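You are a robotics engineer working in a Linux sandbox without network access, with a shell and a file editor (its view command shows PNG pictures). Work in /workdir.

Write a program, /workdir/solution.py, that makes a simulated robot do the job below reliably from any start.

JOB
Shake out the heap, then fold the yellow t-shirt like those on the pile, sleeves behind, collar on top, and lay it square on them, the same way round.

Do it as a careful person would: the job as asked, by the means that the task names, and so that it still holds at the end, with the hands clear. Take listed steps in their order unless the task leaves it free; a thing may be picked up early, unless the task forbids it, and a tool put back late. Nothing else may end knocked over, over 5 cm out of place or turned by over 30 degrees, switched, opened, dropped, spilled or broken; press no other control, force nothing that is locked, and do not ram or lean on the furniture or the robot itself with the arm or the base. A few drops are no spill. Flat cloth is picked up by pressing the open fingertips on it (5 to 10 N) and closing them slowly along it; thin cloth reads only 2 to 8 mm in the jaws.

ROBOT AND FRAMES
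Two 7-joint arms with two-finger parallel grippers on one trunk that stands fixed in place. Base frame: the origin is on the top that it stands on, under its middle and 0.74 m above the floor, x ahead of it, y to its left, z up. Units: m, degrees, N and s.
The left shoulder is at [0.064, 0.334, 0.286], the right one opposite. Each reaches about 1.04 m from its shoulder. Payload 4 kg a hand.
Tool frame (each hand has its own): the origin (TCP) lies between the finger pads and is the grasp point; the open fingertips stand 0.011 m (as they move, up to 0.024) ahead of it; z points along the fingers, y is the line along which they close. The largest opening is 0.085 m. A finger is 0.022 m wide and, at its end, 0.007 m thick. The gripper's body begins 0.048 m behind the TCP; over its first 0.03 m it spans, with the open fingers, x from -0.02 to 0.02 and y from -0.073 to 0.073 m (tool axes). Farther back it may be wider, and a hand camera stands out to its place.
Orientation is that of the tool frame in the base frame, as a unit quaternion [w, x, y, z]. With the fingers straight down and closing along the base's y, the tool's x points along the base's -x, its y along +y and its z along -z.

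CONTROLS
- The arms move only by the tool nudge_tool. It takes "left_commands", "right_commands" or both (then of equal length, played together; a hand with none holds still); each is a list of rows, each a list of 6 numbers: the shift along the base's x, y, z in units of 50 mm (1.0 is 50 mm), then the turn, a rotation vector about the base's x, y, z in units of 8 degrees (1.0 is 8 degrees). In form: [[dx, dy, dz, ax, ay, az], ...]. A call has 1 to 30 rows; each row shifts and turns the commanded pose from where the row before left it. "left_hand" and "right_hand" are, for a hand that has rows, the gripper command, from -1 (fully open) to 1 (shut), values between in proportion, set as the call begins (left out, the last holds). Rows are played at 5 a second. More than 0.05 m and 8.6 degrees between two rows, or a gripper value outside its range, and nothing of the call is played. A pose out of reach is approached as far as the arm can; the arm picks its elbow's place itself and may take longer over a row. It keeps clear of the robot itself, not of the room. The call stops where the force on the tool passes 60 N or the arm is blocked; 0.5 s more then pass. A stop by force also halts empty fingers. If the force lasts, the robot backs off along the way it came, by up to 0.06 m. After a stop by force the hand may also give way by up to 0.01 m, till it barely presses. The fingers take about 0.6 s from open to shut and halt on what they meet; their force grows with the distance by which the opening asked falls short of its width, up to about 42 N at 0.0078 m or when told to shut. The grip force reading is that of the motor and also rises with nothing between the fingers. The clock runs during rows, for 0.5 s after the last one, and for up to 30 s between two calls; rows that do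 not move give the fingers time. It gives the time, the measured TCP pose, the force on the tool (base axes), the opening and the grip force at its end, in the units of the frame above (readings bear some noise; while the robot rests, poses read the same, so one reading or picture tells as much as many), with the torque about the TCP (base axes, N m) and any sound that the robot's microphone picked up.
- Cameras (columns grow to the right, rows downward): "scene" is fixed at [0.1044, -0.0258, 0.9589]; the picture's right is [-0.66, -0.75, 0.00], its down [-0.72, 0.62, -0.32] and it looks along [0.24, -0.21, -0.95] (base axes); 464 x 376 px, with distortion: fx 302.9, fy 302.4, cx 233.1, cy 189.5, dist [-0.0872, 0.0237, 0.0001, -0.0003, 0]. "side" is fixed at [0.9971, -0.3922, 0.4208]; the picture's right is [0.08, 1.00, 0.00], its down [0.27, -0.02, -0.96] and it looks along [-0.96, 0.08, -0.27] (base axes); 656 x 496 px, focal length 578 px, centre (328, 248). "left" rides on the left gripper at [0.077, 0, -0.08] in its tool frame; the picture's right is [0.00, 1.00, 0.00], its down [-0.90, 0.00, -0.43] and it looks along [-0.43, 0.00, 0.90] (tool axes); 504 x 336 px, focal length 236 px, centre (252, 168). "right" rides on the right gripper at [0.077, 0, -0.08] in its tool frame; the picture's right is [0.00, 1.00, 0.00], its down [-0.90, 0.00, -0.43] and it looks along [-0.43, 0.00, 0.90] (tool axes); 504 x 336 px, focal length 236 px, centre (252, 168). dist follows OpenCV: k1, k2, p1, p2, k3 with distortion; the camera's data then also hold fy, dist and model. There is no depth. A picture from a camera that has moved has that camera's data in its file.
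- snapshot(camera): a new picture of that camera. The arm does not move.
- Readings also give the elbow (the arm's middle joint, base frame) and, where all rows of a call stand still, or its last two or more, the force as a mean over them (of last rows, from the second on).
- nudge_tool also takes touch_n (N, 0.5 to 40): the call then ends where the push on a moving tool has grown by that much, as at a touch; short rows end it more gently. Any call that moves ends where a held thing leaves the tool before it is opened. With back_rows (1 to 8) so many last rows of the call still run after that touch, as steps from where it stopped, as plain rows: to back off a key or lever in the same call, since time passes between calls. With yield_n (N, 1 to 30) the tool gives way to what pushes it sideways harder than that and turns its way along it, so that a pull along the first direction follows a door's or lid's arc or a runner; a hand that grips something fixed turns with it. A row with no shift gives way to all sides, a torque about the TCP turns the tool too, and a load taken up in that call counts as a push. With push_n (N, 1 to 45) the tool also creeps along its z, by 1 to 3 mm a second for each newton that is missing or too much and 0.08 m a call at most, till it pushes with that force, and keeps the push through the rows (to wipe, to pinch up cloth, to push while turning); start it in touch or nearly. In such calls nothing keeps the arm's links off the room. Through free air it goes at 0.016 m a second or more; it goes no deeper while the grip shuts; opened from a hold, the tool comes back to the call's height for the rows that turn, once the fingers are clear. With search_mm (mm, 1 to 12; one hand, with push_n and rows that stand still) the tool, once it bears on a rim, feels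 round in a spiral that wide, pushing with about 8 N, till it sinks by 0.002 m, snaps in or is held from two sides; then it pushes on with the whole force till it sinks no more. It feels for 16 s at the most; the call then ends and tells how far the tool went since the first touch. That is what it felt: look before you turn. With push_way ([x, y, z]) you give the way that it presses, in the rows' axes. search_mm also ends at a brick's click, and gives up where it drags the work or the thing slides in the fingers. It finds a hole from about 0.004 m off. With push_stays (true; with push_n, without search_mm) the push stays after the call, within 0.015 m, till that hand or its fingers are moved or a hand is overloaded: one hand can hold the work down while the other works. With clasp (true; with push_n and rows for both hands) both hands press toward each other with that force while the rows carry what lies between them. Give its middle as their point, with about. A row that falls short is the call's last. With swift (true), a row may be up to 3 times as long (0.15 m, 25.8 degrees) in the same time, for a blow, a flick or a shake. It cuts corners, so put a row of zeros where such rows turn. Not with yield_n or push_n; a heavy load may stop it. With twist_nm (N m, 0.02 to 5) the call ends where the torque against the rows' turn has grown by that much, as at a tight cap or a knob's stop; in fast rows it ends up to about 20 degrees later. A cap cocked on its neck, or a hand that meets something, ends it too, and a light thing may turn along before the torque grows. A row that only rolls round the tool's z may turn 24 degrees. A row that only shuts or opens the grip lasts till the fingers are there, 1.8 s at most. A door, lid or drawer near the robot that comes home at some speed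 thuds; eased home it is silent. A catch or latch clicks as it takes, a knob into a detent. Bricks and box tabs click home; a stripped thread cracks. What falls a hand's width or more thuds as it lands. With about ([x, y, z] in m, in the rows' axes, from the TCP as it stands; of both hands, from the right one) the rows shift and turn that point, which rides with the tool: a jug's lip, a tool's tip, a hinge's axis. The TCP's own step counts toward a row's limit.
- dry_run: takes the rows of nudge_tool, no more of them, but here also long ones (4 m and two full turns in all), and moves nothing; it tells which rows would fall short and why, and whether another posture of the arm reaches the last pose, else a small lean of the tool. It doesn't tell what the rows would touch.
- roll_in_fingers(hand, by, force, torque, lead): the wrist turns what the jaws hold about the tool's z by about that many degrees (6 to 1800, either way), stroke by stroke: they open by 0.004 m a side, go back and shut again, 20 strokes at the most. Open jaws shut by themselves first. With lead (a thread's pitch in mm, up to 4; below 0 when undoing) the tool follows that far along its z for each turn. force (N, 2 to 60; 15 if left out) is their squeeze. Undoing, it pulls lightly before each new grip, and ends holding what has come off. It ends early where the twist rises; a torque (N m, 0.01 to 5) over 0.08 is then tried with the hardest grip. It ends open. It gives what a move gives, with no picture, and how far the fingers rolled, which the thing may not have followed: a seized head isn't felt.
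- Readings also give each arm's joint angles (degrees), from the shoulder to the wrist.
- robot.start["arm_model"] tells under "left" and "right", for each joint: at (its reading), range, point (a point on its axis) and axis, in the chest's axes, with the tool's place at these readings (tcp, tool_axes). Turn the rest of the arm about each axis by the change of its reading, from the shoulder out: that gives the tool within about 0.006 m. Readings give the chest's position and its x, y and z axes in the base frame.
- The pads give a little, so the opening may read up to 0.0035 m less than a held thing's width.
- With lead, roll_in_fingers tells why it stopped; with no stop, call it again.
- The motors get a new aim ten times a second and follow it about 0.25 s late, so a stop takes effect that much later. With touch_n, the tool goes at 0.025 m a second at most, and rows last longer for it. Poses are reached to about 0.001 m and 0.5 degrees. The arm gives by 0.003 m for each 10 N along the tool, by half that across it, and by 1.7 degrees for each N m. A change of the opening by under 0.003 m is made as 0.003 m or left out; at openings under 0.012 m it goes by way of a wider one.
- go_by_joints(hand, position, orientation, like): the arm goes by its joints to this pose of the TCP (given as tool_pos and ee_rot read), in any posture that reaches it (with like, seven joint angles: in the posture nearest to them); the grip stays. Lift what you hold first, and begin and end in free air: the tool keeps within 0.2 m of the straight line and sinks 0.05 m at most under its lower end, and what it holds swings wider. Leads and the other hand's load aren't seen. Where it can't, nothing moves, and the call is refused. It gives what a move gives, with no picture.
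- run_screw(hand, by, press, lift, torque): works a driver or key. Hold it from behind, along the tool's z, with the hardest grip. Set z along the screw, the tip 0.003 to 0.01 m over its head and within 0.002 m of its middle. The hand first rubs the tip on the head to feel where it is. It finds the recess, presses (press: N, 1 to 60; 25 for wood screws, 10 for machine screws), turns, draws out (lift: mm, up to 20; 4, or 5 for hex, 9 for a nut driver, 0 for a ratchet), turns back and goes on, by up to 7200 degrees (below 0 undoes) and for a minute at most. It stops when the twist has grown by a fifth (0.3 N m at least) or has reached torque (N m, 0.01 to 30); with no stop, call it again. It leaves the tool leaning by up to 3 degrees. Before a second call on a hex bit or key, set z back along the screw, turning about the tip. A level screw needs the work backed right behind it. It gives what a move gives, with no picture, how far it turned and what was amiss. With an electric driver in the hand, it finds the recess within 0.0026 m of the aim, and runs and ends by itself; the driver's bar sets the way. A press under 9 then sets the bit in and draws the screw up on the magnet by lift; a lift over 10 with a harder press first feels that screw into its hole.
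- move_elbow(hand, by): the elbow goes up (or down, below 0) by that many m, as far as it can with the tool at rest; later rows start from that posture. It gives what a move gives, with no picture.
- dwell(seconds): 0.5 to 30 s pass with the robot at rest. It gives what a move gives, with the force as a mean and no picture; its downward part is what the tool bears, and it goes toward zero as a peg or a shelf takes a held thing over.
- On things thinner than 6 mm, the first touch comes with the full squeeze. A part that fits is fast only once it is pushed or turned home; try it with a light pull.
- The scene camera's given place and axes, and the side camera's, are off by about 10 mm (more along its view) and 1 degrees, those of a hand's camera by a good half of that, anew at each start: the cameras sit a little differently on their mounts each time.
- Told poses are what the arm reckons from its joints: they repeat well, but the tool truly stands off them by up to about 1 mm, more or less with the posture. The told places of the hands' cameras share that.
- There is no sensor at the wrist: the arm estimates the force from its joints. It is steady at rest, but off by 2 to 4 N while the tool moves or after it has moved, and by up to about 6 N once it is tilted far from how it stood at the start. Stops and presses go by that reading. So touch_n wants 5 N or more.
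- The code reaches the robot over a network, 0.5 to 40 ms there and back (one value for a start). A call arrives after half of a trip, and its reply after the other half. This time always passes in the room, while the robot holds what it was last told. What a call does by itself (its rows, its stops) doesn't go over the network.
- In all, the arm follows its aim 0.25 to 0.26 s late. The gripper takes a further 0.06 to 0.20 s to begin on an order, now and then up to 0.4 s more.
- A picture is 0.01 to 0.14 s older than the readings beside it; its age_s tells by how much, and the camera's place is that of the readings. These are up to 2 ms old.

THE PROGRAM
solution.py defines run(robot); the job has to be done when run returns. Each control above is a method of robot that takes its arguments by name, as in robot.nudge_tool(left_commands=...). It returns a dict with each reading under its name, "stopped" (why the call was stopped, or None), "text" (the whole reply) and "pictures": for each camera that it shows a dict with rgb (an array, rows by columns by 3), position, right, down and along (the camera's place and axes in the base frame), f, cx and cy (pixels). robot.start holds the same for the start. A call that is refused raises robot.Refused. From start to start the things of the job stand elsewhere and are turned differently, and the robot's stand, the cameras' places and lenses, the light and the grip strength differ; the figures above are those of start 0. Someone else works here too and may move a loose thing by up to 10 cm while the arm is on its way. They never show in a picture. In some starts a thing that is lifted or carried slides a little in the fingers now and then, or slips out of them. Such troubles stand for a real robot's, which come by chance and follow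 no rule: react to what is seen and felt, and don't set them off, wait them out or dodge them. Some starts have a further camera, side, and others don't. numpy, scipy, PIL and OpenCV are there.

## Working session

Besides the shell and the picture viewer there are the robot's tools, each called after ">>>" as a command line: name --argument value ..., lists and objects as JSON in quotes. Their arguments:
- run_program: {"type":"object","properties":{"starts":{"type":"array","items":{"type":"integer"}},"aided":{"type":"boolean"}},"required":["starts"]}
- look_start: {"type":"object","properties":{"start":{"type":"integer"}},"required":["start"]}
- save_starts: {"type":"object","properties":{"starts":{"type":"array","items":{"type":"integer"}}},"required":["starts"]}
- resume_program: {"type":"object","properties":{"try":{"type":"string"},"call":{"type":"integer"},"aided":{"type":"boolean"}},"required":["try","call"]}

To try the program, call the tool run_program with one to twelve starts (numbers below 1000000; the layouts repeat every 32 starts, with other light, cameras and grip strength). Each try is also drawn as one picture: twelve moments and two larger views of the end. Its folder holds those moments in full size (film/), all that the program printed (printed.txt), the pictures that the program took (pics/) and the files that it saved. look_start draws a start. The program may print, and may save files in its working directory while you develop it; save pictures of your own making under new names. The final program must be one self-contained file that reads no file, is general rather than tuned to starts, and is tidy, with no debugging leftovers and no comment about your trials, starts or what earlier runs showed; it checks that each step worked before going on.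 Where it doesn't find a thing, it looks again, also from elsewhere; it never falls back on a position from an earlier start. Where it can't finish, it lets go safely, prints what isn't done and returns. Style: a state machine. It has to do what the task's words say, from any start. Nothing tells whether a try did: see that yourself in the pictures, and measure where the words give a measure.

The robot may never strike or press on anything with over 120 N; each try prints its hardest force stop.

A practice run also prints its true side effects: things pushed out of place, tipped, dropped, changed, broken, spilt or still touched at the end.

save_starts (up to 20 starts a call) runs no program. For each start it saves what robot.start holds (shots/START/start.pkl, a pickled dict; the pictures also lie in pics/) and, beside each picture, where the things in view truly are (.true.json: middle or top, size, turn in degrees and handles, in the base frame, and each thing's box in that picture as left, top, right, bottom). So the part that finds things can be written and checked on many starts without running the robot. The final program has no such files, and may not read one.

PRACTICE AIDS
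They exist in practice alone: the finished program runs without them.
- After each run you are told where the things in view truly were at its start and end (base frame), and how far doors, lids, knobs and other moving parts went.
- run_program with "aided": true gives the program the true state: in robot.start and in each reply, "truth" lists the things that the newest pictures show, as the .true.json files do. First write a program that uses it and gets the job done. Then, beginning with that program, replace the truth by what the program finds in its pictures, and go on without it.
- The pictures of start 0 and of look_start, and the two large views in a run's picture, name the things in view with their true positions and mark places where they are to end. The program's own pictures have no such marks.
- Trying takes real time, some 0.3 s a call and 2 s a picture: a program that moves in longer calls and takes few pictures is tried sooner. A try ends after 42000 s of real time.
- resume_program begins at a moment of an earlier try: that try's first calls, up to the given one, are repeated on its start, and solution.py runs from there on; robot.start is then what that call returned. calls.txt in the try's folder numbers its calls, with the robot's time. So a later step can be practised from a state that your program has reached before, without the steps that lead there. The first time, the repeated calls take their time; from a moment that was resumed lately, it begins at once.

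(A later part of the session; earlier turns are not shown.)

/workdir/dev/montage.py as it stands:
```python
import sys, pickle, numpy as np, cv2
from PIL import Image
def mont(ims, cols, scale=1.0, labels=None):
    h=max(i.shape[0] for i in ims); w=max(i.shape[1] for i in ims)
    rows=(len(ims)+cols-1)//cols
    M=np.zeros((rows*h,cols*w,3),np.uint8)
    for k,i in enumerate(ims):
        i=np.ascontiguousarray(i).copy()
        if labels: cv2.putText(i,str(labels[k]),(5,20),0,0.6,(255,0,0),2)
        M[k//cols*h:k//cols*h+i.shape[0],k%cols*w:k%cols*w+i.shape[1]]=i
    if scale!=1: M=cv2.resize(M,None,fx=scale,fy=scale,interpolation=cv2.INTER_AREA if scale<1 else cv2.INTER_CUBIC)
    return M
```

```bash
cd /workdir; cat runs/m2/log.txt | cut -c1-220 | grep -vE "^      [lr] " | head -220
```

```text
STATE SURVEY t 0 face_up False span None grabs 0
1 SURVEY nudge 11 left_hand=-1 right_hand=-1 t 2.7 real 8 stop None
2 snap right  idx 0
      truth [[0.273, -0.183, 0.001], [0.316, -0.173, 0.001], [0.316, -0.273, 0.002], [0.348, -0.055, 0.002]] [0.325, -0.196, 0.006] 0 0.034
3 snap left  idx 1
      truth [[0.273, -0.183, 0.001], [0.316, -0.173, 0.001], [0.316, -0.273, 0.002], [0.348, -0.055, 0.002]] [0.325, -0.196, 0.006] 0 0.034
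      pile [0.3335994902142004, 0.20824077897848642, 0.031] 6.986499115148362
   > rectangle ('[0.335, 0.202] 6.6', array([0.217, 0.246]))
STATE PICK_UP t 2.7 face_up False span None grabs 0
4 PICK_UP nudge 7  t 4.6 real 14 stop None
5 PICK_UP nudge 7 left_hand=-0.18 t 6.5 real 19 stop None
6 PICK_UP nudge 9 touch_n=6 t 8.8 real 24 stop None
7 PICK_UP nudge 1 push_n=7 left_hand=1 t 10.8 real 28 stop None
8 PICK_UP nudge 11  t 13.5 real 33 stop None
9 PICK_UP nudge 6  t 15.2 real 37 stop None
STATE REGRASP t 15.2 face_up False span None grabs 0
10 REGRASP nudge 2 right_hand=-1 t 16.1 real 38 stop None
11 REGRASP dwell 0  t 16.7 real 39 stop None
12 snap right  idx 2
      truth [[0.434, 0.006, 0.207], [0.397, 0.001, 0.29], [0.439, 0.003, 0.633], [0.489, -0.006, 0.484]] [0.438, -0.001, 0.626] 0 0.663
13 REGRASP nudge 1 right_hand=-1 t 17.4 real 41 stop None
14 REGRASP dwell 0  t 18.0 real 42 stop None
15 snap right  idx 3
      truth [[0.434, 0.001, 0.258], [0.397, -0.002, 0.34], [0.439, 0.003, 0.683], [0.489, -0.009, 0.534]] [0.438, -0.001, 0.676] 0 0.713
16 REGRASP nudge 3  t 19.1 real 44 stop None
17 snap right  idx 4
      truth [[0.434, 0.002, 0.257], [0.398, -0.002, 0.34], [0.439, 0.003, 0.683], [0.489, -0.008, 0.534]] [0.438, -0.001, 0.676] 0 0.713
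18 REGRASP nudge 2  t 20.0 real 46 stop None
19 snap right  idx 5
      truth [[0.434, 0.003, 0.257], [0.398, -0.002, 0.34], [0.439, 0.003, 0.683], [0.489, -0.008, 0.534]] [0.438, -0.001, 0.676] 0 0.713
   > lowest_tail [0.452 0.025 0.258]
20 REGRASP nudge 7  t 21.9 real 49 stop None
21 REGRASP nudge 1 right_hand=1 t 23.8 real 52 stop None
22 REGRASP nudge 5  t 25.3 real 55 stop None
23 REGRASP nudge 2 left_hand=-1 t 26.2 real 57 stop None
STATE REGRASP t 26.2 face_up False span None grabs 1
24 REGRASP nudge 4 left_hand=-1 t 27.5 real 59 stop None
25 REGRASP dwell 0  t 28.1 real 59 stop None
26 snap left  idx 6
      truth [[0.442, -0.043, 0.78], [0.45, 0.024, 0.666], [0.45, -0.059, 0.359], [0.409, -0.118, 0.43]] [0.475, -0.037, 0.367] 0 0.814
      pile [0.3335994902142004, 0.20824077897848642, 0.031] 6.986499115148362
27 REGRASP nudge 3  t 29.2 real 61 stop None
28 snap left  idx 7
      truth [[0.442, -0.043, 0.78], [0.418, 0.021, 0.667], [0.458, -0.033, 0.357], [0.416, -0.106, 0.427]] [0.478, -0.014, 0.367] 0 0.814
      pile [0.3335994902142004, 0.20824077897848642, 0.031] 6.986499115148362
29 REGRASP nudge 2  t 30.1 real 63 stop None
30 snap left  idx 8
      truth [[0.442, -0.043, 0.78], [0.412, 0.015, 0.667], [0.46, -0.015, 0.357], [0.417, -0.101, 0.426]] [0.477, -0.002, 0.368] 0 0.814
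      pile [0.3335994902142004, 0.20824077897848642, 0.031] 6.986499115148362
   > lowest_tail [ 0.428 -0.004  0.346]
31 REGRASP nudge 7  t 32.0 real 65 stop None
32 REGRASP nudge 1 left_hand=1 t 33.9 real 70 stop None
33 REGRASP nudge 4  t 35.2 real 73 stop None
34 REGRASP nudge 2 right_hand=-1 t 36.1 real 75 stop None
STATE REGRASP t 36.1 face_up False span None grabs 2
35 REGRASP nudge 4 right_hand=-1 t 37.4 real 77 stop None
36 REGRASP dwell 0  t 38.0 real 78 stop None
37 snap right  idx 9
      truth [[0.45, 0.053, 0.334], [0.511, -0.002, 0.428], [0.453, 0.023, 0.797], [0.493, 0.027, 0.611]] [0.437, 0.035, 0.804] 0 0.812
38 REGRASP nudge 3  t 39.1 real 80 stop None
39 snap right  idx 10
      truth [[0.45, 0.033, 0.333], [0.516, -0.006, 0.43], [0.451, 0.02, 0.789], [0.494, 0.027, 0.612]] [0.437, 0.035, 0.804] 0 0.812
40 REGRASP nudge 2  t 40.0 real 81 stop None
41 snap right  idx 11
      truth [[0.452, 0.028, 0.333], [0.518, -0.007, 0.43], [0.449, 0.018, 0.787], [0.495, 0.025, 0.612]] [0.437, 0.035, 0.804] 0 0.812
   > lowest_tail [0.46  0.04  0.338]
42 REGRASP nudge 7  t 41.9 real 85 stop None
43 REGRASP nudge 1 right_hand=1 t 43.8 real 88 stop None
44 REGRASP nudge 5  t 45.3 real 91 stop None
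45 REGRASP nudge 2 left_hand=-1 t 46.2 real 93 stop None
STATE REGRASP t 46.2 face_up False span None grabs 3
46 REGRASP nudge 4 left_hand=-1 t 47.5 real 95 stop None
47 REGRASP dwell 0  t 48.1 real 95 stop None
48 snap left  idx 12
      truth [[0.449, -0.041, 0.775], [0.489, -0.05, 0.621], [0.442, -0.088, 0.337], [0.384, -0.035, 0.442]] [0.475, -0.088, 0.365] 0 0.814
      pile [0.3335994902142004, 0.20824077897848642, 0.031] 6.986499115148362
49 REGRASP nudge 3  t 49.2 real 97 stop None
50 snap left  idx 13
      truth [[0.449, -0.041, 0.775], [0.488, -0.051, 0.62], [0.443, -0.07, 0.336], [0.386, -0.019, 0.442]] [0.474, -0.074, 0.363] 0 0.814
      pile [0.3335994902142004, 0.20824077897848642, 0.031] 6.986499115148362
51 REGRASP nudge 2  t 50.1 real 98 stop None
52 snap left  idx 14
      truth [[0.449, -0.041, 0.775], [0.489, -0.055, 0.62], [0.443, -0.058, 0.336], [0.385, -0.018, 0.442]] [0.473, -0.062, 0.362] 0 0.814
      pile [0.3335994902142004, 0.20824077897848642, 0.031] 6.986499115148362
   > lowest_tail [ 0.439 -0.03   0.338]
53 REGRASP nudge 7  t 52.0 real 101 stop None
54 REGRASP nudge 1 left_hand=1 t 53.9 real 103 stop None
55 REGRASP nudge 5  t 55.4 real 105 stop None
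56 REGRASP nudge 2 right_hand=-1 t 56.3 real 107 stop None
STATE REGRASP t 56.3 face_up False span None grabs 4
57 REGRASP nudge 4 right_hand=-1 t 57.6 real 109 stop None
58 REGRASP dwell 0  t 58.2 real 110 stop None
59 snap right  idx 15
      truth [[0.441, 0.077, 0.333], [0.47, -0.008, 0.415], [0.421, -0.01, 0.741], [0.51, 0.035, 0.617]] [0.45, 0.045, 0.804] 0 0.813
60 REGRASP nudge 3  t 59.3 real 111 stop None
61 snap right  idx 16
      truth [[0.442, 0.056, 0.33], [0.475, -0.022, 0.417], [0.424, -0.013, 0.741], [0.503, 0.041, 0.614]] [0.452, 0.045, 0.802] 0 0.813
62 REGRASP nudge 2  t 60.2 real 113 stop None
63 snap right  idx 17
      truth [[0.445, 0.042, 0.329], [0.467, -0.034, 0.417], [0.423, -0.013, 0.742], [0.503, 0.043, 0.615]] [0.452, 0.044, 0.802] 0 0.813
   > lowest_tail [0.456 0.059 0.33 ]
64 REGRASP nudge 7  t 62.1 real 116 stop None
65 REGRASP nudge 1 right_hand=1 t 64.0 real 118 stop None
66 REGRASP nudge 5  t 65.5 real 121 stop None
67 REGRASP nudge 2 left_hand=-1 t 66.4 real 122 stop None
STATE REGRASP t 66.4 face_up False span None grabs 5
68 REGRASP nudge 4 left_hand=-1 t 67.7 real 124 stop None
69 REGRASP dwell 0  t 68.3 real 124 stop None
70 snap left  idx 18
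      truth [[0.453, -0.044, 0.796], [0.495, -0.018, 0.497], [0.474, -0.065, 0.266], [0.381, -0.107, 0.429]] [0.495, -0.04, 0.345] 0 0.811
      pile [0.3335994902142004, 0.20824077897848642, 0.031] 6.986499115148362
71 REGRASP nudge 3  t 69.4 real 126 stop None
72 snap left  idx 19
      truth [[0.451, -0.041, 0.797], [0.493, -0.01, 0.497], [0.479, -0.044, 0.266], [0.387, -0.107, 0.428]] [0.491, -0.029, 0.346] 0 0.811
      pile [0.3335994902142004, 0.20824077897848642, 0.031] 6.986499115148362
73 REGRASP nudge 2  t 70.3 real 127 stop None
74 snap left  idx 20
      truth [[0.451, -0.041, 0.797], [0.495, -0.012, 0.497], [0.479, -0.043, 0.266], [0.383, -0.101, 0.427]] [0.492, -0.032, 0.346] 0 0.811
      pile [0.3335994902142004, 0.20824077897848642, 0.031] 6.986499115148362
   > lowest_tail [ 0.457 -0.083  0.27 ]
75 REGRASP nudge 8  t 72.4 real 129 stop None
76 REGRASP nudge 1 left_hand=1 t 74.3 real 132 stop None
77 REGRASP nudge 7  t 76.2 real 134 stop None
STATE LAY_OUT t 76.2 face_up False span 0.49499999999483424 grabs 6
78 LAY_OUT nudge 4  t 77.5 real 135 stop None
79 LAY_OUT nudge 14  t 80.8 real 138 stop None
80 LAY_OUT nudge 1 right_hand=0.29 t 81.5 real 138 stop None
81 LAY_OUT nudge 8 right_hand=-1 t 83.6 real 140 stop None
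      # POLE right
82 LAY_OUT elbow 0  t 84.6 real 140 stop None
83 snap right  idx 21
      truth [[0.212, -0.356, 0.001], [0.413, -0.139, 0.001], [0.244, 0.189, 0.096], [0.524, -0.191, 0.002]] [0.43, 0.056, 0.001] 0 0.102
   > fit (np.float64(0.0136), '[0.109, -0.128] 16.0', 'print', np.True_)
   > fit (np.float64(0.0162), '[0.144, -0.021] -12.0', 'print', np.True_)
   > fit (np.float64(0.0049), '[0.18, -0.086] -2.0', 'print', np.True_)
STATE TAKE_TIPS t 84.6 face_up True span 0.49499999999483424 grabs 6
   > corner (array([ 0.513, -0.191]), 'near', array([ 0.515, -0.186]), -30)
84 TAKE_TIPS nudge 6 right_hand=0.11 t 86.3 real 142 stop None
85 snap right  idx 22
      truth [[0.212, -0.356, 0.001], [0.413, -0.139, 0.001], [0.244, 0.189, 0.096], [0.524, -0.191, 0.002]] [0.43, 0.056, 0.001] 0 0.102
   > corner (array([ 0.523, -0.192]), 'near', array([ 0.513, -0.191]), -30)
86 TAKE_TIPS nudge 3  t 87.4 real 143 stop None
87 TAKE_TIPS nudge 3 push_n=7 t 88.6 real 144 stop None
88 TAKE_TIPS nudge 1 push_n=7 right_hand=1 t 90.6 real 146 stop None
89 TAKE_TIPS nudge 7  t 92.5 real 148 stop None
STATE LAY_OUT t 92.5 face_up True span 0.44763749740626946 grabs 6
90 LAY_OUT nudge 4  t 93.8 real 149 stop None
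91 LAY_OUT nudge 14  t 97.1 real 151 stop None
92 LAY_OUT nudge 1 right_hand=0.29 t 97.8 real 151 stop None
93 LAY_OUT nudge 8 right_hand=-1 t 99.9 real 153 stop None
94 LAY_OUT elbow 0  t 100.9 real 153 stop None
95 snap right  idx 23
      truth [[0.551, -0.319, -0.008], [0.555, 0.029, -0.023], [0.247, 0.106, 0.086], [0.201, -0.372, 0.002]] [0.289, -0.128, 0.001] 0 0.102
   > fit (np.float64(0.004), '[0.155, -0.14] 0.0', 'print', np.True_)
   > fit (np.float64(0.0116), '[0.24, -0.163] 18.0', 'print', np.True_)
   > fit (np.float64(0.0112), '[0.24, -0.121] -18.0', 'print', np.True_)
STATE TAKE_HEM t 100.9 face_up False span 0.44763749740626946 grabs 6
96 TAKE_HEM nudge 1 left_hand=0.29 t 101.6 real 154 stop None
   > corner (array([0.536, 0.02 ]), 'near', array([0.54 , 0.035]), 45)
   > corner (array([ 0.535, -0.315]), 'near', array([ 0.54 , -0.315]), -45)
97 TAKE_HEM nudge 8 left_hand=0.11 right_hand=0.11 t 103.7 real 154 stop None
98 snap left  idx 24
      truth [[0.551, -0.319, -0.008], [0.554, 0.029, -0.025], [0.238, 0.091, 0.043], [0.202, -0.372, 0.001]] [0.289, -0.128, 0.001] 0 0.043
      pile [0.3335994902142004, 0.20824077897848642, 0.031] 6.986499115148362
99 snap right  idx 25
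      truth [[0.551, -0.319, -0.008], [0.554, 0.029, -0.025], [0.238, 0.091, 0.043], [0.202, -0.372, 0.001]] [0.289, -0.128, 0.001] 0 0.043
   > corner (array([0.554, 0.016]), 'near', array([0.536, 0.02 ]), 45)
   > corner (array([ 0.549, -0.317]), 'near', array([ 0.535, -0.315]), -45)
100 TAKE_HEM nudge 3  t 104.8 real 155 stop None
101 TAKE_HEM nudge 3 push_n=7 t 106.0 real 155 stop None
102 TAKE_HEM nudge 1 push_n=7 left_hand=1 right_hand=1 t 108.0 real 156 stop None
103 TAKE_HEM nudge 8  t 110.1 real 157 stop None
104 TAKE_HEM nudge 4  t 111.4 real 158 stop None
STATE DRAPE t 111.4 face_up False span 0.44763749740626946 grabs 6
105 DRAPE nudge 16  t 115.1 real 161 stop None
106 DRAPE nudge 1 left_hand=0.44 right_hand=0.44 t 115.8 real 161 stop None
107 DRAPE nudge 4  t 117.1 real 161 stop None
      # OWNBASE right
108 DRAPE nudge 9 left_hand=-1 right_hand=-1 t 119.4 real 161 stop None
      # OWNBASE right
      # POLE right
109 DRAPE elbow 0  t 120.4 real 161 stop None
110 snap left  idx 26
      truth [[0.146, -0.283, 0.003], [0.133, 0.026, 0.001], [0.527, 0.078, 0.005], [0.503, -0.35, 0.01]] [0.556, -0.148, -0.029] 0 0.024
      pile [0.3335994902142004, 0.20824077897848642, 0.031] 6.986499115148362
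   > rectangle ('[0.336, 0.202] 6.6', array([0.216, 0.245]))
111 snap right  idx 27
      truth [[0.146, -0.283, 0.003], [0.133, 0.026, 0.001], [0.527, 0.078, 0.005], [0.503, -0.35, 0.01]] [0.556, -0.148, -0.029] 0 0.024
   > body_frame ('[0.142, -0.116] -5.0', [(-166, 158), (-168, 169), (-168, 167), (-167, 168), (-168, 170), (-172, 190), (-200, 219), (-214, 209)], 'print', np.False_)
   > cuff [0.222 0.331]
   > cuff [0.215 0.343]
STATE FOLD_LEFT t 120.4 face_up False span 0.44763749740626946 grabs 6
   > body_frame ('[0.142, -0.116] -5.0', [(-166, 158), (-168, 169), (-168, 167), (-167, 168), (-168, 170), (-172, 190), (-200, 219), (-214, 209)], 'print', np.False_)
   > cuff [0.222 0.331]
112 FOLD_LEFT nudge 7 left_hand=0.15 right_hand=0.15 t 122.3 real 162 stop None
113 FOLD_LEFT nudge 2  t 123.2 real 162 stop None
114 FOLD_LEFT nudge 3 push_n=7 t 124.4 real 162 stop None
115 FOLD_LEFT nudge 1 push_n=7 left_hand=1 right_hand=1 t 126.4 real 163 stop None
116 FOLD_LEFT nudge 8  t 128.5 real 165 stop None
117 FOLD_LEFT nudge 1 left_hand=0.44 right_hand=0.44 t 129.2 real 165 stop None
118 FOLD_LEFT nudge 4  t 130.5 real 165 stop None
119 FOLD_LEFT nudge 6 left_hand=-1 right_hand=-1 t 132.2 real 166 stop None
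120 snap right  idx 28
      truth [[0.148, -0.276, 0.003], [0.157, -0.054, 0.006], [0.502, -0.169, 0.005], [0.506, -0.334, 0.01]] [0.556, -0.132, -0.028] 0 0.025
   > body_frame ('[0.139, -0.157] -2.4', [(-116, 113), (-120, 119), (-122, 121), (-124, 122), (-122, 122), (-134, 120), (-164, 122), (-162, 122), (96, 106)], 'print', np.False_)
STATE FOLD_RIGHT t 132.2 face_up False span 0.44763749740626946 grabs 6
   > body_frame ('[0.139, -0.157] -2.4', [(-116, 113), (-120, 119), (-122, 121), (-124, 122), (-122, 122), (-134, 120), (-164, 122), (-162, 122), (96, 106)], 'print', np.False_)
   > cuff [0.174 0.335]
121 FOLD_RIGHT nudge 8 left_hand=0.15 right_hand=0.15 t 134.3 real 166 stop None
122 FOLD_RIGHT elbow 0  t 135.3 real 166 stop None
      # ARMS 0.11 fore upper
123 FOLD_RIGHT elbow 0  t 136.3 real 166 stop None
124 FOLD_RIGHT nudge 2  t 137.2 real 166 stop None
125 FOLD_RIGHT nudge 3 push_n=7 t 138.4 real 166 stop None
126 FOLD_RIGHT nudge 1 push_n=7 left_hand=1 right_hand=1 t 140.4 real 167 stop None
127 FOLD_RIGHT nudge 7  t 142.3 real 169 stop None
      # ARMS 0.06 fore fore
128 FOLD_RIGHT nudge 1 left_hand=0.44 right_hand=0.44 t 143.0 real 170 stop None
      # ARMS 0.06 fore fore
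129 FOLD_RIGHT nudge 4  t 144.3 real 170 stop None
```

View /workdir/runs/m2/film.png

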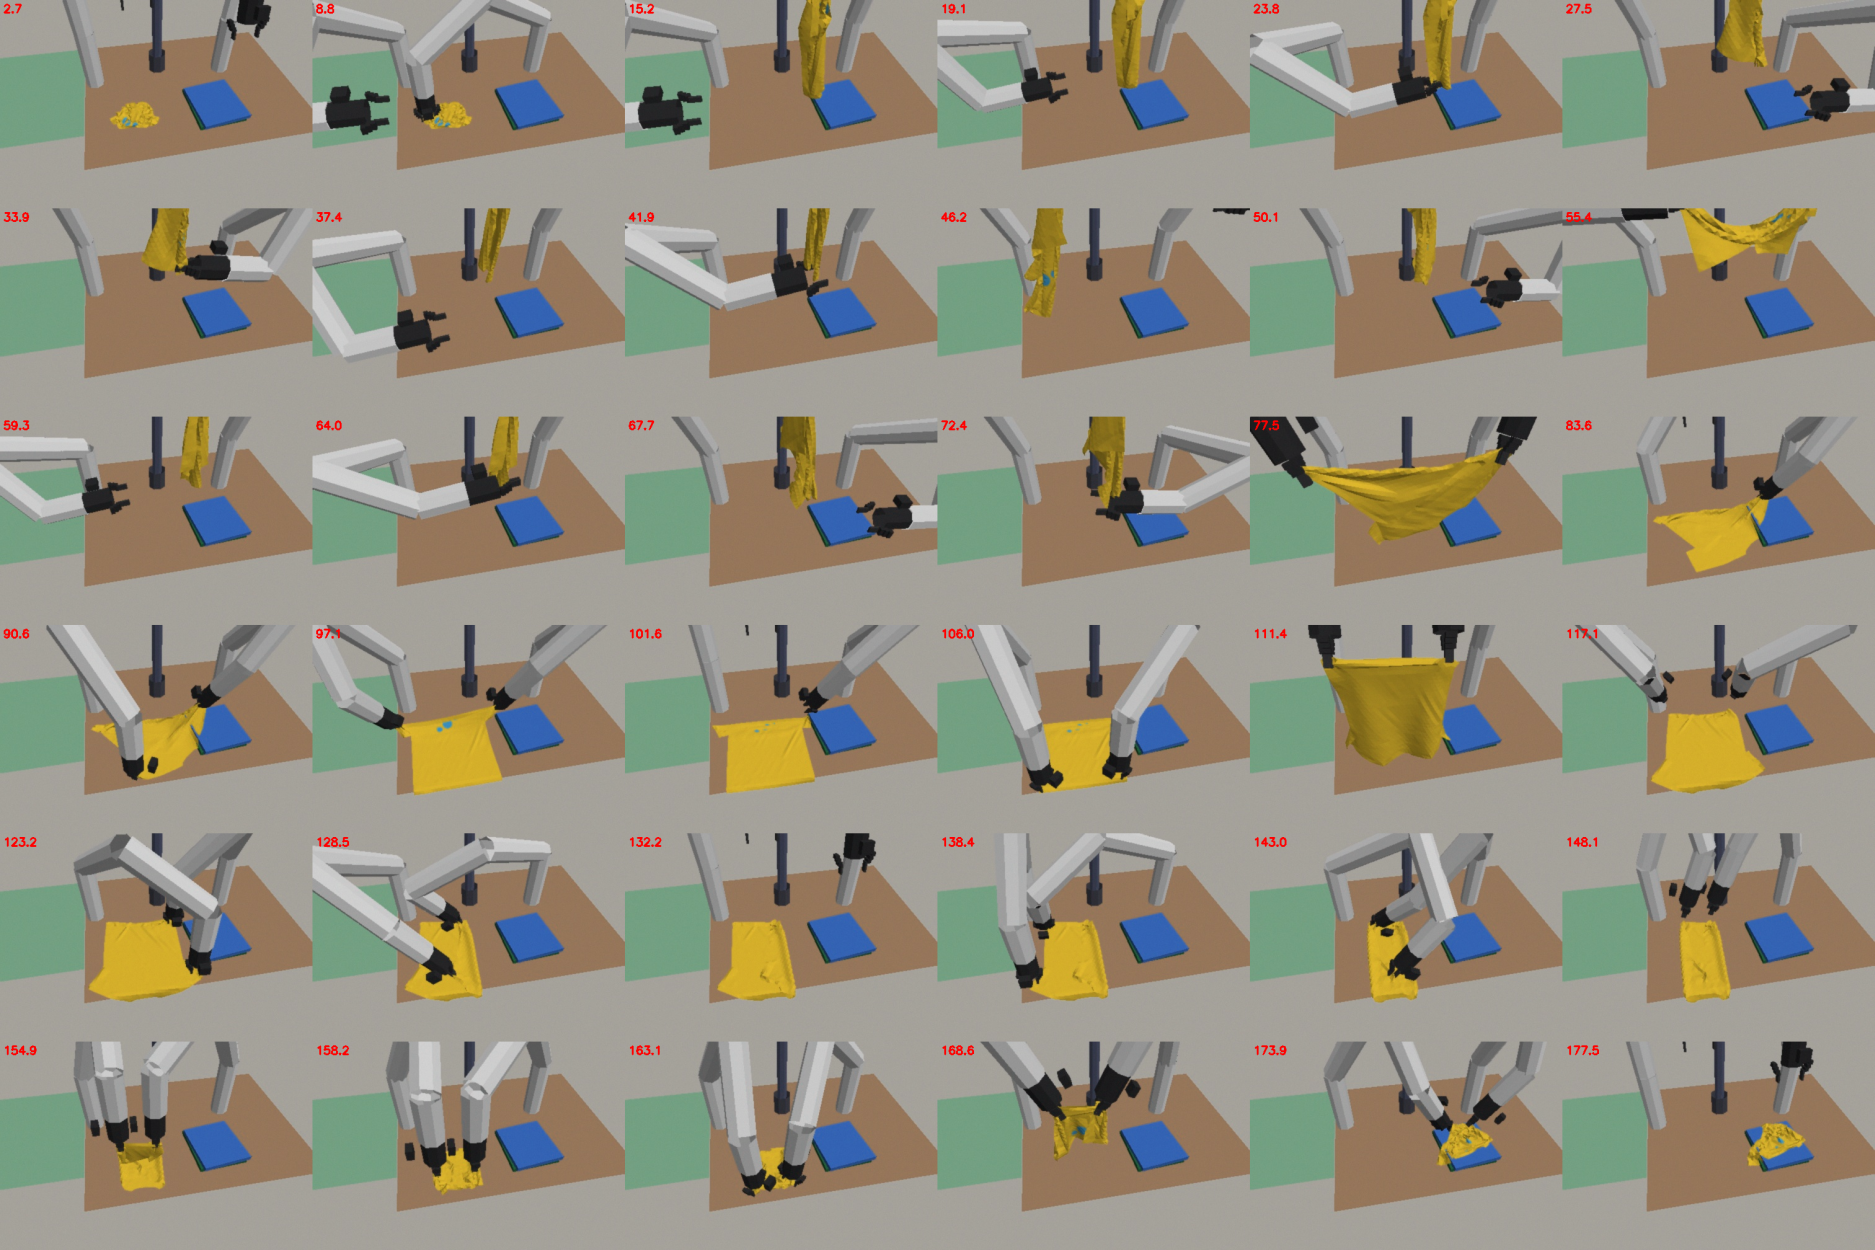

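```bash
cd /workdir; awk '/STATE FOLD_RIGHT/{f=1} f' runs/m2/log.txt | cut -c1-200
```

```text
STATE FOLD_RIGHT t 132.2 face_up False span 0.44763749740626946 grabs 6
   > body_frame ('[0.139, -0.157] -2.4', [(-116, 113), (-120, 119), (-122, 121), (-124, 122), (-122, 122), (-134, 120), (-164, 122), (-162, 122), (96, 106)], 'print', np.False_)
   > cuff [0.174 0.335]
121 FOLD_RIGHT nudge 8 left_hand=0.15 right_hand=0.15 t 134.3 real 166 stop None
      l [0.162, -0.272, 0.07] [-2, -27, 1] 0.036 [-0.3, 0.8, -0.4] [53, 67, -42, 50, 13, 78, -77] e [0.3, 0.02, 0.45]
      r [0.466, -0.34, 0.07] [-2, 0, 0] 0.036 [0.3, 0.4, -0.2] [-147, -42, -123, 110, -44, 53, 44] e [0.29, -0.16, 0.6]
122 FOLD_RIGHT elbow 0  t 135.3 real 166 stop None
      l [0.162, -0.272, 0.07] [-2, -27, 1] 0.036 [-0.0, 0.3, -0.0] [68, 61, 3, 52, -27, 81, -57] e [0.2, -0.01, 0.49]
      r [0.466, -0.34, 0.07] [-2, 0, 0] 0.036 [0.4, 0.4, 0.4] [-147, -42, -123, 110, -44, 53, 44] e [0.29, -0.16, 0.6]
      # ARMS 0.11 fore upper
123 FOLD_RIGHT elbow 0  t 136.3 real 166 stop None
      l [0.162, -0.272, 0.07] [-2, -27, 1] 0.036 [-0.5, 0.2, -0.1] [68, 61, 3, 52, -27, 81, -57] e [0.2, -0.01, 0.49]
      r [0.466, -0.34, 0.07] [-2, 0, 0] 0.036 [0.2, 0.0, 0.4] [-175, -31, -166, 111, -11, 39, 13] e [0.27, -0.29, 0.65]
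124 FOLD_RIGHT nudge 2  t 137.2 real 166 stop None
      l [0.162, -0.272, 0.008] [-2, -27, 1] 0.036 [0.3, 0.1, 0.1] [68, 66, 2, 53, -27, 75, -54] e [0.21, -0.02, 0.46]
      r [0.466, -0.34, 0.003] [-2, 0, 0] 0.036 [0.3, -0.0, -0.1] [-175, -39, -166, 114, -18, 29, 20] e [0.32, -0.29, 0.61]
125 FOLD_RIGHT nudge 3 push_n=7 t 138.4 real 166 stop None
      l [0.159, -0.272, 0.002] [-2, -27, 1] 0.036 [-0.4, 0.1, -0.0] [68, 66, 2, 54, -27, 74, -54] e [0.21, -0.03, 0.46]
      r [0.466, -0.34, 0.001] [-2, 0, 0] 0.036 [-0.2, -0.3, 0.3] [-175, -39, -166, 114, -18, 29, 20] e [0.32, -0.29, 0.61]
126 FOLD_RIGHT nudge 1 push_n=7 left_hand=1 right_hand=1 t 140.4 real 167 stop None
      l [0.159, -0.272, 0.002] [-2, -27, 1] 0.0033 [-0.2, -0.1, 0.1] [68, 66, 2, 54, -27, 74, -54] e [0.21, -0.03, 0.46]
      r [0.466, -0.34, 0.001] [-2, 0, 0] 0.0033 [-0.4, 0.5, -0.5] [-175, -39, -166, 114, -18, 29, 20] e [0.32, -0.29, 0.61]
127 FOLD_RIGHT nudge 7  t 142.3 real 169 stop None
      l [0.165, -0.196, 0.018] [-2, -28, -34] 0.0033 [0.1, -0.3, -0.1] [32, 57, -33, 109, -58, 20, 8] e [0.36, 0.15, 0.52]
      r [0.474, -0.153, 0.018] [-2, -1, -35] 0.0033 [-0.3, -0.3, -0.0] [-123, -60, -145, 81, -2, 66, -33] e [0.24, -0.01, 0.49]
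      # ARMS 0.06 fore fore
128 FOLD_RIGHT nudge 1 left_hand=0.44 right_hand=0.44 t 143.0 real 170 stop None
      l [0.165, -0.196, 0.018] [-2, -28, -34] 0.024 [-0.2, -0.3, -0.6] [32, 57, -33, 109, -58, 20, 8] e [0.36, 0.15, 0.52]
      r [0.474, -0.153, 0.018] [-2, -1, -35] 0.024 [0.1, -0.6, 0.2] [-123, -60, -145, 81, -2, 66, -33] e [0.24, -0.01, 0.49]
      # ARMS 0.06 fore fore
129 FOLD_RIGHT nudge 4  t 144.3 real 170 stop None
      l [0.167, -0.166, 0.12] [-2, -28, -34] 0.024 [0.2, 0.2, -0.7] [31, 40, -28, 112, -53, 32, -4] e [0.29, 0.2, 0.61]
      r [0.475, -0.123, 0.12] [-2, -1, -35] 0.024 [-0.1, 0.2, -0.1] [-121, -53, -143, 73, 0, 80, -32] e [0.22, -0.03, 0.53]
      # ARMS 0.06 fore fore
130 FOLD_RIGHT nudge 6 left_hand=-1 right_hand=-1 t 146.0 real 170 stop None
      l [0.316, 0.202, 0.336] [0, 11, 0] 0.085 [-0.1, -0.2, -0.2] [27, -11, -5, 107, 5, 74, -33] e [-0.01, 0.37, 0.7]
      r [0.305, -0.12, 0.476] [0, 11, 0] 0.085 [0.1, 0.5, 0.3] [-95, 3, -142, 74, 10, 100, -45] e [0.04, -0.34, 0.71]
      # ARMS 0.07 fore fore
131 snap right  idx 29
      truth [[0.171, -0.175, 0.001], [0.161, -0.066, 0.005], [0.502, -0.214, 0.005], [0.49, -0.162, 0.008]] [0.557, -0.148, -0.029] 0 0.029
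   > body_frame ('[0.147, -0.141] -2.0', [(-86, 87), (-94, 93), (-95, 95), (-93, 94), (-93, 92), (-93, 92), (-92, 90), (-90, 89)], 'print', np.False_)
STATE FOLD_HALF t 146.0 face_up False span 0.44763749740626946 grabs 6
   > body_frame ('[0.147, -0.141] -2.0', [(-86, 87), (-94, 93), (-95, 95), (-93, 94), (-93, 92), (-93, 92), (-92, 90), (-90, 89)], 'print', np.False_)
132 FOLD_HALF nudge 8 left_hand=0.059 right_hand=0.059 t 148.1 real 170 stop None
      l [0.155, -0.077, 0.07] [-92, -1, -21] 0.04 [0.3, 0.2, -0.0] [59, 26, -15, 131, -11, 5, 31] e [0.16, 0.18, 0.67]
      r [0.151, -0.203, 0.07] [-92, -1, -21] 0.04 [-0.2, 0.2, 0.1] [-92, -24, -150, 138, -2, 40, -148] e [0.05, -0.16, 0.67]
133 FOLD_HALF nudge 2  t 149.0 real 170 stop None
      l [0.155, -0.077, 0.007] [-92, -1, -21] 0.04 [0.2, 0.1, -0.1] [59, 37, -16, 133, -10, -9, 33] e [0.19, 0.12, 0.62]
      r [0.151, -0.203, 0.007] [-92, -1, -21] 0.04 [0.4, -0.4, 0.1] [-99, -36, -156, 140, -10, 25, -142] e [0.08, -0.08, 0.62]
134 FOLD_HALF nudge 3 push_n=7 t 150.2 real 170 stop None
      l [0.155, -0.079, 0.001] [-92, -1, -21] 0.04 [0.3, 0.3, 0.1] [59, 38, -15, 133, -10, -10, 33] e [0.2, 0.11, 0.62]
      r [0.151, -0.206, 0.001] [-92, -1, -21] 0.04 [-0.0, 0.3, -0.6] [-99, -37, -157, 141, -10, 23, -141] e [0.08, -0.07, 0.62]
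135 FOLD_HALF nudge 1 push_n=7 left_hand=1 right_hand=1 t 152.2 real 172 stop None
      l [0.155, -0.079, 0.001] [-92, -1, -21] 0.0069 [0.0, -1.0, -0.0] [59, 38, -15, 133, -10, -10, 33] e [0.2, 0.11, 0.62]
      r [0.151, -0.206, 0.001] [-92, -1, -21] 0.0084 [0.2, 0.4, -0.0] [-99, -37, -157, 141, -10, 23, -141] e [0.08, -0.07, 0.62]
136 FOLD_HALF nudge 11  t 154.9 real 174 stop None
      l [0.389, -0.081, 0.135] [-92, 0, 0] 0.0069 [-0.8, -3.2, -0.1] [49, 37, -4, 82, 3, 61, 39] e [0.23, 0.14, 0.62]
      r [0.385, -0.216, 0.135] [-92, 0, 0] 0.0084 [-0.1, 3.1, -0.2] [-134, -20, -141, 117, -17, 48, -89] e [0.15, -0.21, 0.68]
137 snap left  idx 30
      truth [[0.392, -0.196, 0.142], [0.389, -0.07, 0.154], [0.392, -0.206, 0.002], [0.403, -0.154, 0.001]] [0.486, -0.14, 0.001] 0 0.181
      pile [0.3335994902142004, 0.20824077897848642, 0.031] 6.986499115148362
138 snap right  idx 31
      truth [[0.392, -0.196, 0.142], [0.389, -0.07, 0.154], [0.392, -0.206, 0.002], [0.403, -0.154, 0.001]] [0.486, -0.14, 0.001] 0 0.181
   > collar_frame [0.492, -0.145] -2.0
139 FOLD_HALF nudge 4  t 156.2 real 176 stop None
      l [0.461, -0.076, 0.035] [-92, -15, 1] 0.0069 [-0.2, -2.8, 0.0] [37, 59, -7, 59, -3, 74, 52] e [0.35, 0.12, 0.5]
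      r [0.457, -0.211, 0.035] [-92, -15, 1] 0.0084 [-0.1, 3.1, -0.2] [-151, -47, -149, 95, -27, 62, -80] e [0.32, -0.16, 0.57]
140 FOLD_HALF nudge 1 left_hand=0.44 right_hand=0.44 t 156.9 real 177 stop None
      l [0.461, -0.076, 0.035] [-92, -15, 1] 0.024 [-0.0, -0.6, -0.1] [37, 59, -7, 59, -3, 74, 52] e [0.35, 0.12, 0.5]
      r [0.457, -0.211, 0.035] [-92, -15, 1] 0.024 [-0.4, -0.4, 0.4] [-151, -47, -149, 95, -27, 62, -80] e [0.32, -0.16, 0.57]
141 FOLD_HALF nudge 4  t 158.2 real 179 stop None
      l [0.498, -0.078, 0.13] [-92, 0, 0] 0.024 [-0.3, 0.2, -0.3] [41, 47, -3, 64, 2, 69, 48] e [0.29, 0.13, 0.58]
      r [0.494, -0.212, 0.13] [-92, 0, 0] 0.024 [-0.0, -0.3, 0.1] [-143, -33, -143, 98, -23, 57, -84] e [0.23, -0.18, 0.64]
142 FOLD_HALF nudge 6 left_hand=-1 right_hand=-1 t 159.9 real 181 stop None
      l [0.316, 0.202, 0.336] [0, 11, 0] 0.085 [0.2, -0.1, 0.2] [49, -12, 12, 108, 9, 75, -39] e [0.01, 0.4, 0.7]
      r [0.37, -0.12, 0.34] [0, 11, 0] 0.085 [0.5, -0.0, -0.2] [-123, -2, -159, 95, 6, 74, -36] e [0.06, -0.31, 0.71]
143 snap right  idx 32
      truth [[0.471, -0.193, 0.002], [0.482, -0.051, 0.001], [0.392, -0.207, 0.001], [0.402, -0.154, 0.001]] [0.486, -0.141, 0.001] 0 0.04
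STATE STACK t 159.9 face_up False span 0.44763749740626946 grabs 6
144 snap left  idx 33
      truth [[0.471, -0.193, 0.002], [0.482, -0.051, 0.001], [0.392, -0.207, 0.001], [0.402, -0.154, 0.001]] [0.486, -0.141, 0.001] 0 0.04
      pile [0.3335994902142004, 0.20824077897848642, 0.031] 6.986499115148362
   > rectangle ('[0.336, 0.202] 6.7', array([0.216, 0.246]))
   > rectangle ('[0.394, -0.137] 1.0', array([0.198, 0.218]))
   > corner (array([ 0.492, -0.043]), 'near', array([ 0.483, -0.037]), 46)
   > corner (array([ 0.506, -0.208]), 'near', array([ 0.486, -0.235]), -44)
145 STACK nudge 9 left_hand=-0.22 right_hand=-0.22 t 162.2 real 184 stop None
      l [0.478, -0.058, 0.073] [136, -4, -4] 0.052 [-0.1, -0.1, 0.0] [50, 48, 20, 76, -24, 61, -160] e [0.27, 0.1, 0.57]
      r [0.492, -0.194, 0.073] [46, -4, 4] 0.052 [0.0, -0.4, -0.6] [-156, -37, -160, 98, -21, 52, 53] e [0.29, -0.21, 0.62]
146 STACK nudge 2  t 163.1 real 185 stop None
      l [0.478, -0.058, 0.007] [136, -4, -4] 0.052 [0.0, 0.1, 0.0] [49, 53, 18, 79, -26, 53, -157] e [0.29, 0.08, 0.54]
      r [0.492, -0.194, 0.007] [46, -4, 4] 0.052 [0.4, 0.5, 0.6] [-158, -44, -163, 101, -25, 43, 56] e [0.33, -0.21, 0.59]
147 STACK nudge 3 push_n=7 t 164.3 real 187 stop None
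      l [0.477, -0.07, -0.001] [136, -4, -4] 0.052 [0.1, 0.1, 0.6] [50, 55, 18, 77, -26, 53, -159] e [0.29, 0.07, 0.53]
      r [0.491, -0.182, -0.001] [46, -4, 4] 0.052 [-0.4, -0.8, -0.4] [-157, -45, -163, 101, -25, 42, 55] e [0.33, -0.2, 0.58]
148 STACK nudge 1 push_n=7 left_hand=1 right_hand=1 t 166.3 real 190 stop None
      l [0.477, -0.07, -0.001] [136, -4, -4] 0.01 [2.5, -22.2, -0.6] [50, 55, 18, 77, -26, 53, -159] e [0.29, 0.07, 0.53]
      r [0.491, -0.182, -0.001] [46, -4, 4] 0.01 [-2.3, 22.1, 0.5] [-157, -45, -163, 101, -25, 42, 55] e [0.33, -0.2, 0.58]
149 STACK nudge 9  t 168.6 real 192 stop None
      l [0.403, -0.072, 0.31] [91, 0, -25] 0.01 [0.7, -36.4, -0.4] [39, 17, 2, 87, -23, 62, -119] e [0.16, 0.26, 0.69]
      r [0.405, -0.183, 0.31] [91, 0, 25] 0.01 [-0.4, 35.8, 0.1] [-175, -7, -171, 100, -27, 77, 102] e [0.11, -0.31, 0.7]
150 STACK nudge 7  t 170.5 real 195 stop None
      l [0.465, 0.274, 0.25] [97, 3, -25] 0.01 [4.5, -36.1, -0.3] [1, 16, 18, 101, -31, 71, -69] e [0.18, 0.33, 0.69]
      r [0.478, 0.163, 0.25] [97, -3, 25] 0.01 [-4.3, 36.4, 0.3] [-141, -37, -175, 66, -27, 67, 70] e [0.25, -0.16, 0.62]
151 STACK nudge 11  t 173.2 real 198 stop None
      l [0.245, 0.248, 0.066] [47, -6, -31] 0.01 [5.6, -42.4, 0.0] [-19, 27, 5, 145, -48, 39, 22] e [0.24, 0.4, 0.66]
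      r [0.258, 0.137, 0.066] [147, -13, 29] 0.01 [-5.4, 42.7, 0.3] [-131, -37, -175, 113, -64, 37, 157] e [0.21, -0.13, 0.62]
152 STACK nudge 1 left_hand=0.29 right_hand=0.29 t 173.9 real 200 stop None
      l [0.245, 0.248, 0.066] [47, -6, -31] 0.03 [-0.1, 0.3, -0.1] [-19, 27, 5, 145, -48, 39, 22] e [0.24, 0.4, 0.66]
      r [0.258, 0.137, 0.066] [147, -13, 29] 0.03 [0.3, -0.2, 0.4] [-131, -37, -175, 113, -64, 37, 157] e [0.21, -0.13, 0.62]
153 STACK nudge 4  t 175.2 real 202 stop None
      l [0.225, 0.291, 0.16] [47, -6, -31] 0.03 [0.1, 0.4, 0.2] [-48, 9, -16, 137, -23, 60, 1] e [0.1, 0.38, 0.7]
      r [0.248, 0.091, 0.16] [147, -13, 29] 0.03 [0.1, -0.1, 0.2] [-131, -22, -169, 115, -51, 47, 144] e [0.15, -0.2, 0.67]
STATE INSPECT t 175.2 face_up False span 0.44763749740626946 grabs 6
154 INSPECT nudge 9 left_hand=-1 right_hand=-1 t 177.5 real 205 stop None
      l [0.316, 0.202, 0.336] [0, 11, 0] 0.085 [0.2, 0.1, 0.3] [-34, -18, -46, 107, -11, 76, -9] e [-0.06, 0.26, 0.68]
      r [0.305, -0.12, 0.476] [0, 11, 0] 0.085 [0.4, 0.0, 0.1] [-111, 3, -157, 74, 9, 100, -44] e [0.04, -0.34, 0.71]
155 snap left  idx 34
      truth [[0.199, 0.224, 0.01], [0.227, 0.158, 0.054], [0.38, 0.287, 0.042], [0.415, 0.06, 0.004]] [0.298, 0.199, 0.057] 0 0.073
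      pile [0.3335994902142004, 0.20824077897848642, 0.031] 6.986499115148362
PRINT INSPECT: the shirt does not lie square on the pile.
STATE RECOVER t 177.5 face_up False span 0.44763749740626946 grabs 6
PRINT halted at RECOVER
156 snap side end idx 35
      truth [[0.199, 0.224, 0.01], [0.227, 0.158, 0.054], [0.38, 0.287, 0.042], [0.415, 0.06, 0.004]] [0.298, 0.199, 0.057] 0 0.073
157 snap scene end idx 36
      truth [[0.199, 0.224, 0.01], [0.227, 0.158, 0.054], [0.38, 0.287, 0.042], [0.415, 0.06, 0.004]] [0.298, 0.199, 0.057] 0 0.073
```

```bash
cd /workdir; cat dev/kin.py dev/clear.py dev/mf.py dev/show.py dev/ort.py; python3 dev/mf.py m2 146 178 20 5 0.75
```

```text
import pickle, numpy as np
from scipy.spatial.transform import Rotation as Rot
AM=pickle.load(open('/workdir/shots/0/start.pkl','rb'))['arm_model']
CH=np.array([0,0,0.2859])
R0 = Rot.from_quat([1, 0, 0, 0])
def orient(yaw, tx, ty):
    return Rot.from_rotvec([ty, -tx, 0], degrees=True) * Rot.from_euler("z", yaw, degrees=True) * R0
def rodr(a,t):
    K=np.array([[0,-a[2],a[1]],[a[2],0,-a[0]],[-a[1],a[0],0]])
    return np.eye(3)+np.sin(t)*K+(1-np.cos(t))*K@K
class Arm:
    def __init__(s,h):
        m=AM[h]; s.q0=np.radians(m['at']); s.lim=np.radians(m['range']); s.pt=np.array(m['point'])+CH
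        s.ax=np.array(m['axis']); s.ax/=np.linalg.norm(s.ax,axis=1)[:,None]
        s.tcp=np.array(m['tcp'])+CH; s.R=Rot.from_matrix(np.array(m['tool_axes']).T).as_matrix()
    def fk(s,q):
        R=np.eye(3); t=np.zeros(3); P=[];A=[]
        for i in range(7):
            P.append(R@s.pt[i]+t); A.append(R@s.ax[i])
            r=rodr(s.ax[i],q[i]-s.q0[i]); t=t+R@(s.pt[i]-r@s.pt[i]); R=R@r
        return R@s.tcp+t,R@s.R,np.array(P),np.array(A)
    def step(s,q,p,R,ref=None,k=0.0,w=None,iters=4,damp=1e-4):
        for _ in range(iters):
            x,Q,P,A=s.fk(q)
            e=np.r_[p-x,0.3*Rot.from_matrix(R@Q.T).as_rotvec()]
            J=np.r_[np.cross(A,x-P).T,0.3*A.T]
            W=np.ones(7) if w is None else np.array(w,float)
            for _ in range(3):
                Jp=(W[:,None]*J.T)@np.linalg.inv((J*W)@J.T+damp*np.eye(6))
                dq=Jp@e
                if ref is not None: dq+=(np.eye(7)-Jp@J)@(k*(ref-q)*(W>0))
                bad=((q+dq<s.lim[:,0])|(q+dq>s.lim[:,1]))&(W>0)&((q<=s.lim[:,0]+1e-6)|(q>=s.lim[:,1]-1e-6))
                if not bad.any(): break
                W=W*~bad
            dq*=min(1,0.3/max(1e-9,np.abs(dq).max()))
            q=np.clip(q+dq,s.lim[:,0],s.lim[:,1])
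        return q
ARMS={h:Arm(h) for h in('left','right')}
import sys; sys.path.insert(0,'/workdir/dev')
from kin import *
def chain(h,q):
    x,R,P,A=ARMS[h].fk(q)
    z=R[:,2]
    b=np.r_[P[0][:2],0.0]; sh=np.r_[P[0][:2],0.286]
    pts=[b,sh,P[3],P[5],x-0.15*z,x]
    return pts,x,R
def samp(pts,n=12): return np.array([a+(b-a)*t for a,b in zip(pts,pts[1:]) for t in np.linspace(0,1,n)])
NM=['base','upper','fore','wrist','grip']
def clearance(ql,qr):
    a,_,_=chain('left',ql); b,_,_=chain('right',qr); A,B=samp(a),samp(b)
    D=np.linalg.norm(A[:,None]-B[None],axis=2); i,j=np.unravel_index(D.argmin(),D.shape)
    return D.min(),NM[i//12],NM[j//12]
if __name__=='__main__':
    import re,glob
    for h in ARMS: print(h,np.round(ARMS[h].fk(ARMS[h].q0)[2],3).tolist(),np.round(ARMS[h].tcp,3),np.degrees(ARMS[h].lim).round().tolist())
    for f in sorted(glob.glob('/workdir/runs/006*/log.txt')):
        L=open(f).read().split('\n'); print(f)
        for i,l in enumerate(L):
            if l.startswith('      l ['):
                q=[np.radians(eval(x[x.rindex('['):])) for x in (l,L[i+1])]
                d=clearance(*q)
                if d[0]<0.25: print('  ',L[i-1][:30],np.round(d[0],3),d[1:],l[8:32],L[i+1][8:32],[x for x in L[i+2:i+4] if '#' in x])
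import sys; sys.path.insert(0,'/workdir/dev')
from montage import *
# mf.py name t0 t1 n cols scale
F=[f for f in pickle.load(open(f'/workdir/runs/{sys.argv[1]}/film.pkl','rb')) if float(sys.argv[2])<=f[0]<=float(sys.argv[3])]
n,cols=int(sys.argv[4]),int(sys.argv[5]); F=[F[int(i)] for i in np.unique(np.linspace(0,len(F)-1,n).round())]
Image.fromarray(mont([cv2.imdecode(f[1],1)[:,70:434] for f in F],cols,float(sys.argv[6]),['%.1f'%f[0] for f in F])).save('/workdir/view/a.png')
import sys,glob; sys.path.insert(0,'/workdir/dev')
from montage import *
# usage: show.py out cols scale run:idx,idx ...
out,cols,scale=sys.argv[1],int(sys.argv[2]),float(sys.argv[3]); ims=[];lab=[]
for a in sys.argv[4:]:
    run,_,sel=a.partition(':'); L=pickle.load(open(glob.glob(f'/workdir/runs/{run}')[0]+'/log.pkl','rb'))
    if sel and sel[0] in '-0123456789': idx=[int(i) for i in sel.split(',')]
    else: idx=[i for i,l in enumerate(L) if not sel or any(x in l[0]+' '+l[1] for x in sel.split(','))]
    for i in idx:
        im=L[i][2]['rgb']; ims.append(cv2.resize(im,None,fx=504/im.shape[1],fy=504/im.shape[1],interpolation=cv2.INTER_AREA)); lab.append(f'{run[-2:]} {i} {L[i][0]}')
Image.fromarray(mont(ims,cols,scale,lab)).save(f'/workdir/view/{out}.png')
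import sys,pickle,numpy as np,cv2
sys.path.insert(0,'/workdir/dev')
from montage import *
# ort.py cols ppm x0 x1 y0 y1 run:idx,...
cols,ppm=int(sys.argv[1]),float(sys.argv[2]); x0,x1,y0,y1=map(float,sys.argv[3:7]); ims=[];lab=[]
for a in sys.argv[7:]:
    run,_,sel=a.partition(':'); L=pickle.load(open(f'/workdir/runs/{run}/log.pkl','rb'))
    idx=[int(i) for i in sel.split(',')] if sel[0] in '-0123456789' else [i for i,l in enumerate(L) if l[1] in('left','right') and l[0] in sel.split(',')]
    for i in idx:
        pic=L[i][2]; y,x=np.meshgrid(np.arange(y1,y0,-1/ppm),np.arange(x1,x0,-1/ppm))
        z=0.045 if L[i][0] in('end','pile') else 0.008
        d=np.stack([x,y,np.full_like(x,z)],-1)-pic['position']; w=np.maximum(d@pic['along'],1e-3)
        im=cv2.remap(pic['rgb'],(pic['cx']+pic['f']*(d@pic['right'])/w).astype(np.float32),(pic['cy']+pic['f']*(d@pic['down'])/w).astype(np.float32),cv2.INTER_CUBIC)
        px=lambda p:(int((y1-p[1])*ppm),int((x1-p[0])*ppm))
        for gx in np.arange(-0.2,0.8,0.05):
            for gy in np.arange(-0.7,0.7,0.05): cv2.circle(im,px((gx,gy)),2 if round(gx*20)%2==0 and round(gy*20)%2==0 else 1,(0,0,255),-1)
        for t in L[i][3] or []:
            if 'own_corners' in t:
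                for p in t['own_corners']+[t['neck']]: cv2.circle(im,px(p),4,(255,0,0),1)
        ims.append(im); lab.append(f'{run[-3:]} {i} {L[i][0]}')
Image.fromarray(mont(ims,cols,1,lab)).save('/workdir/view/a.png')
```

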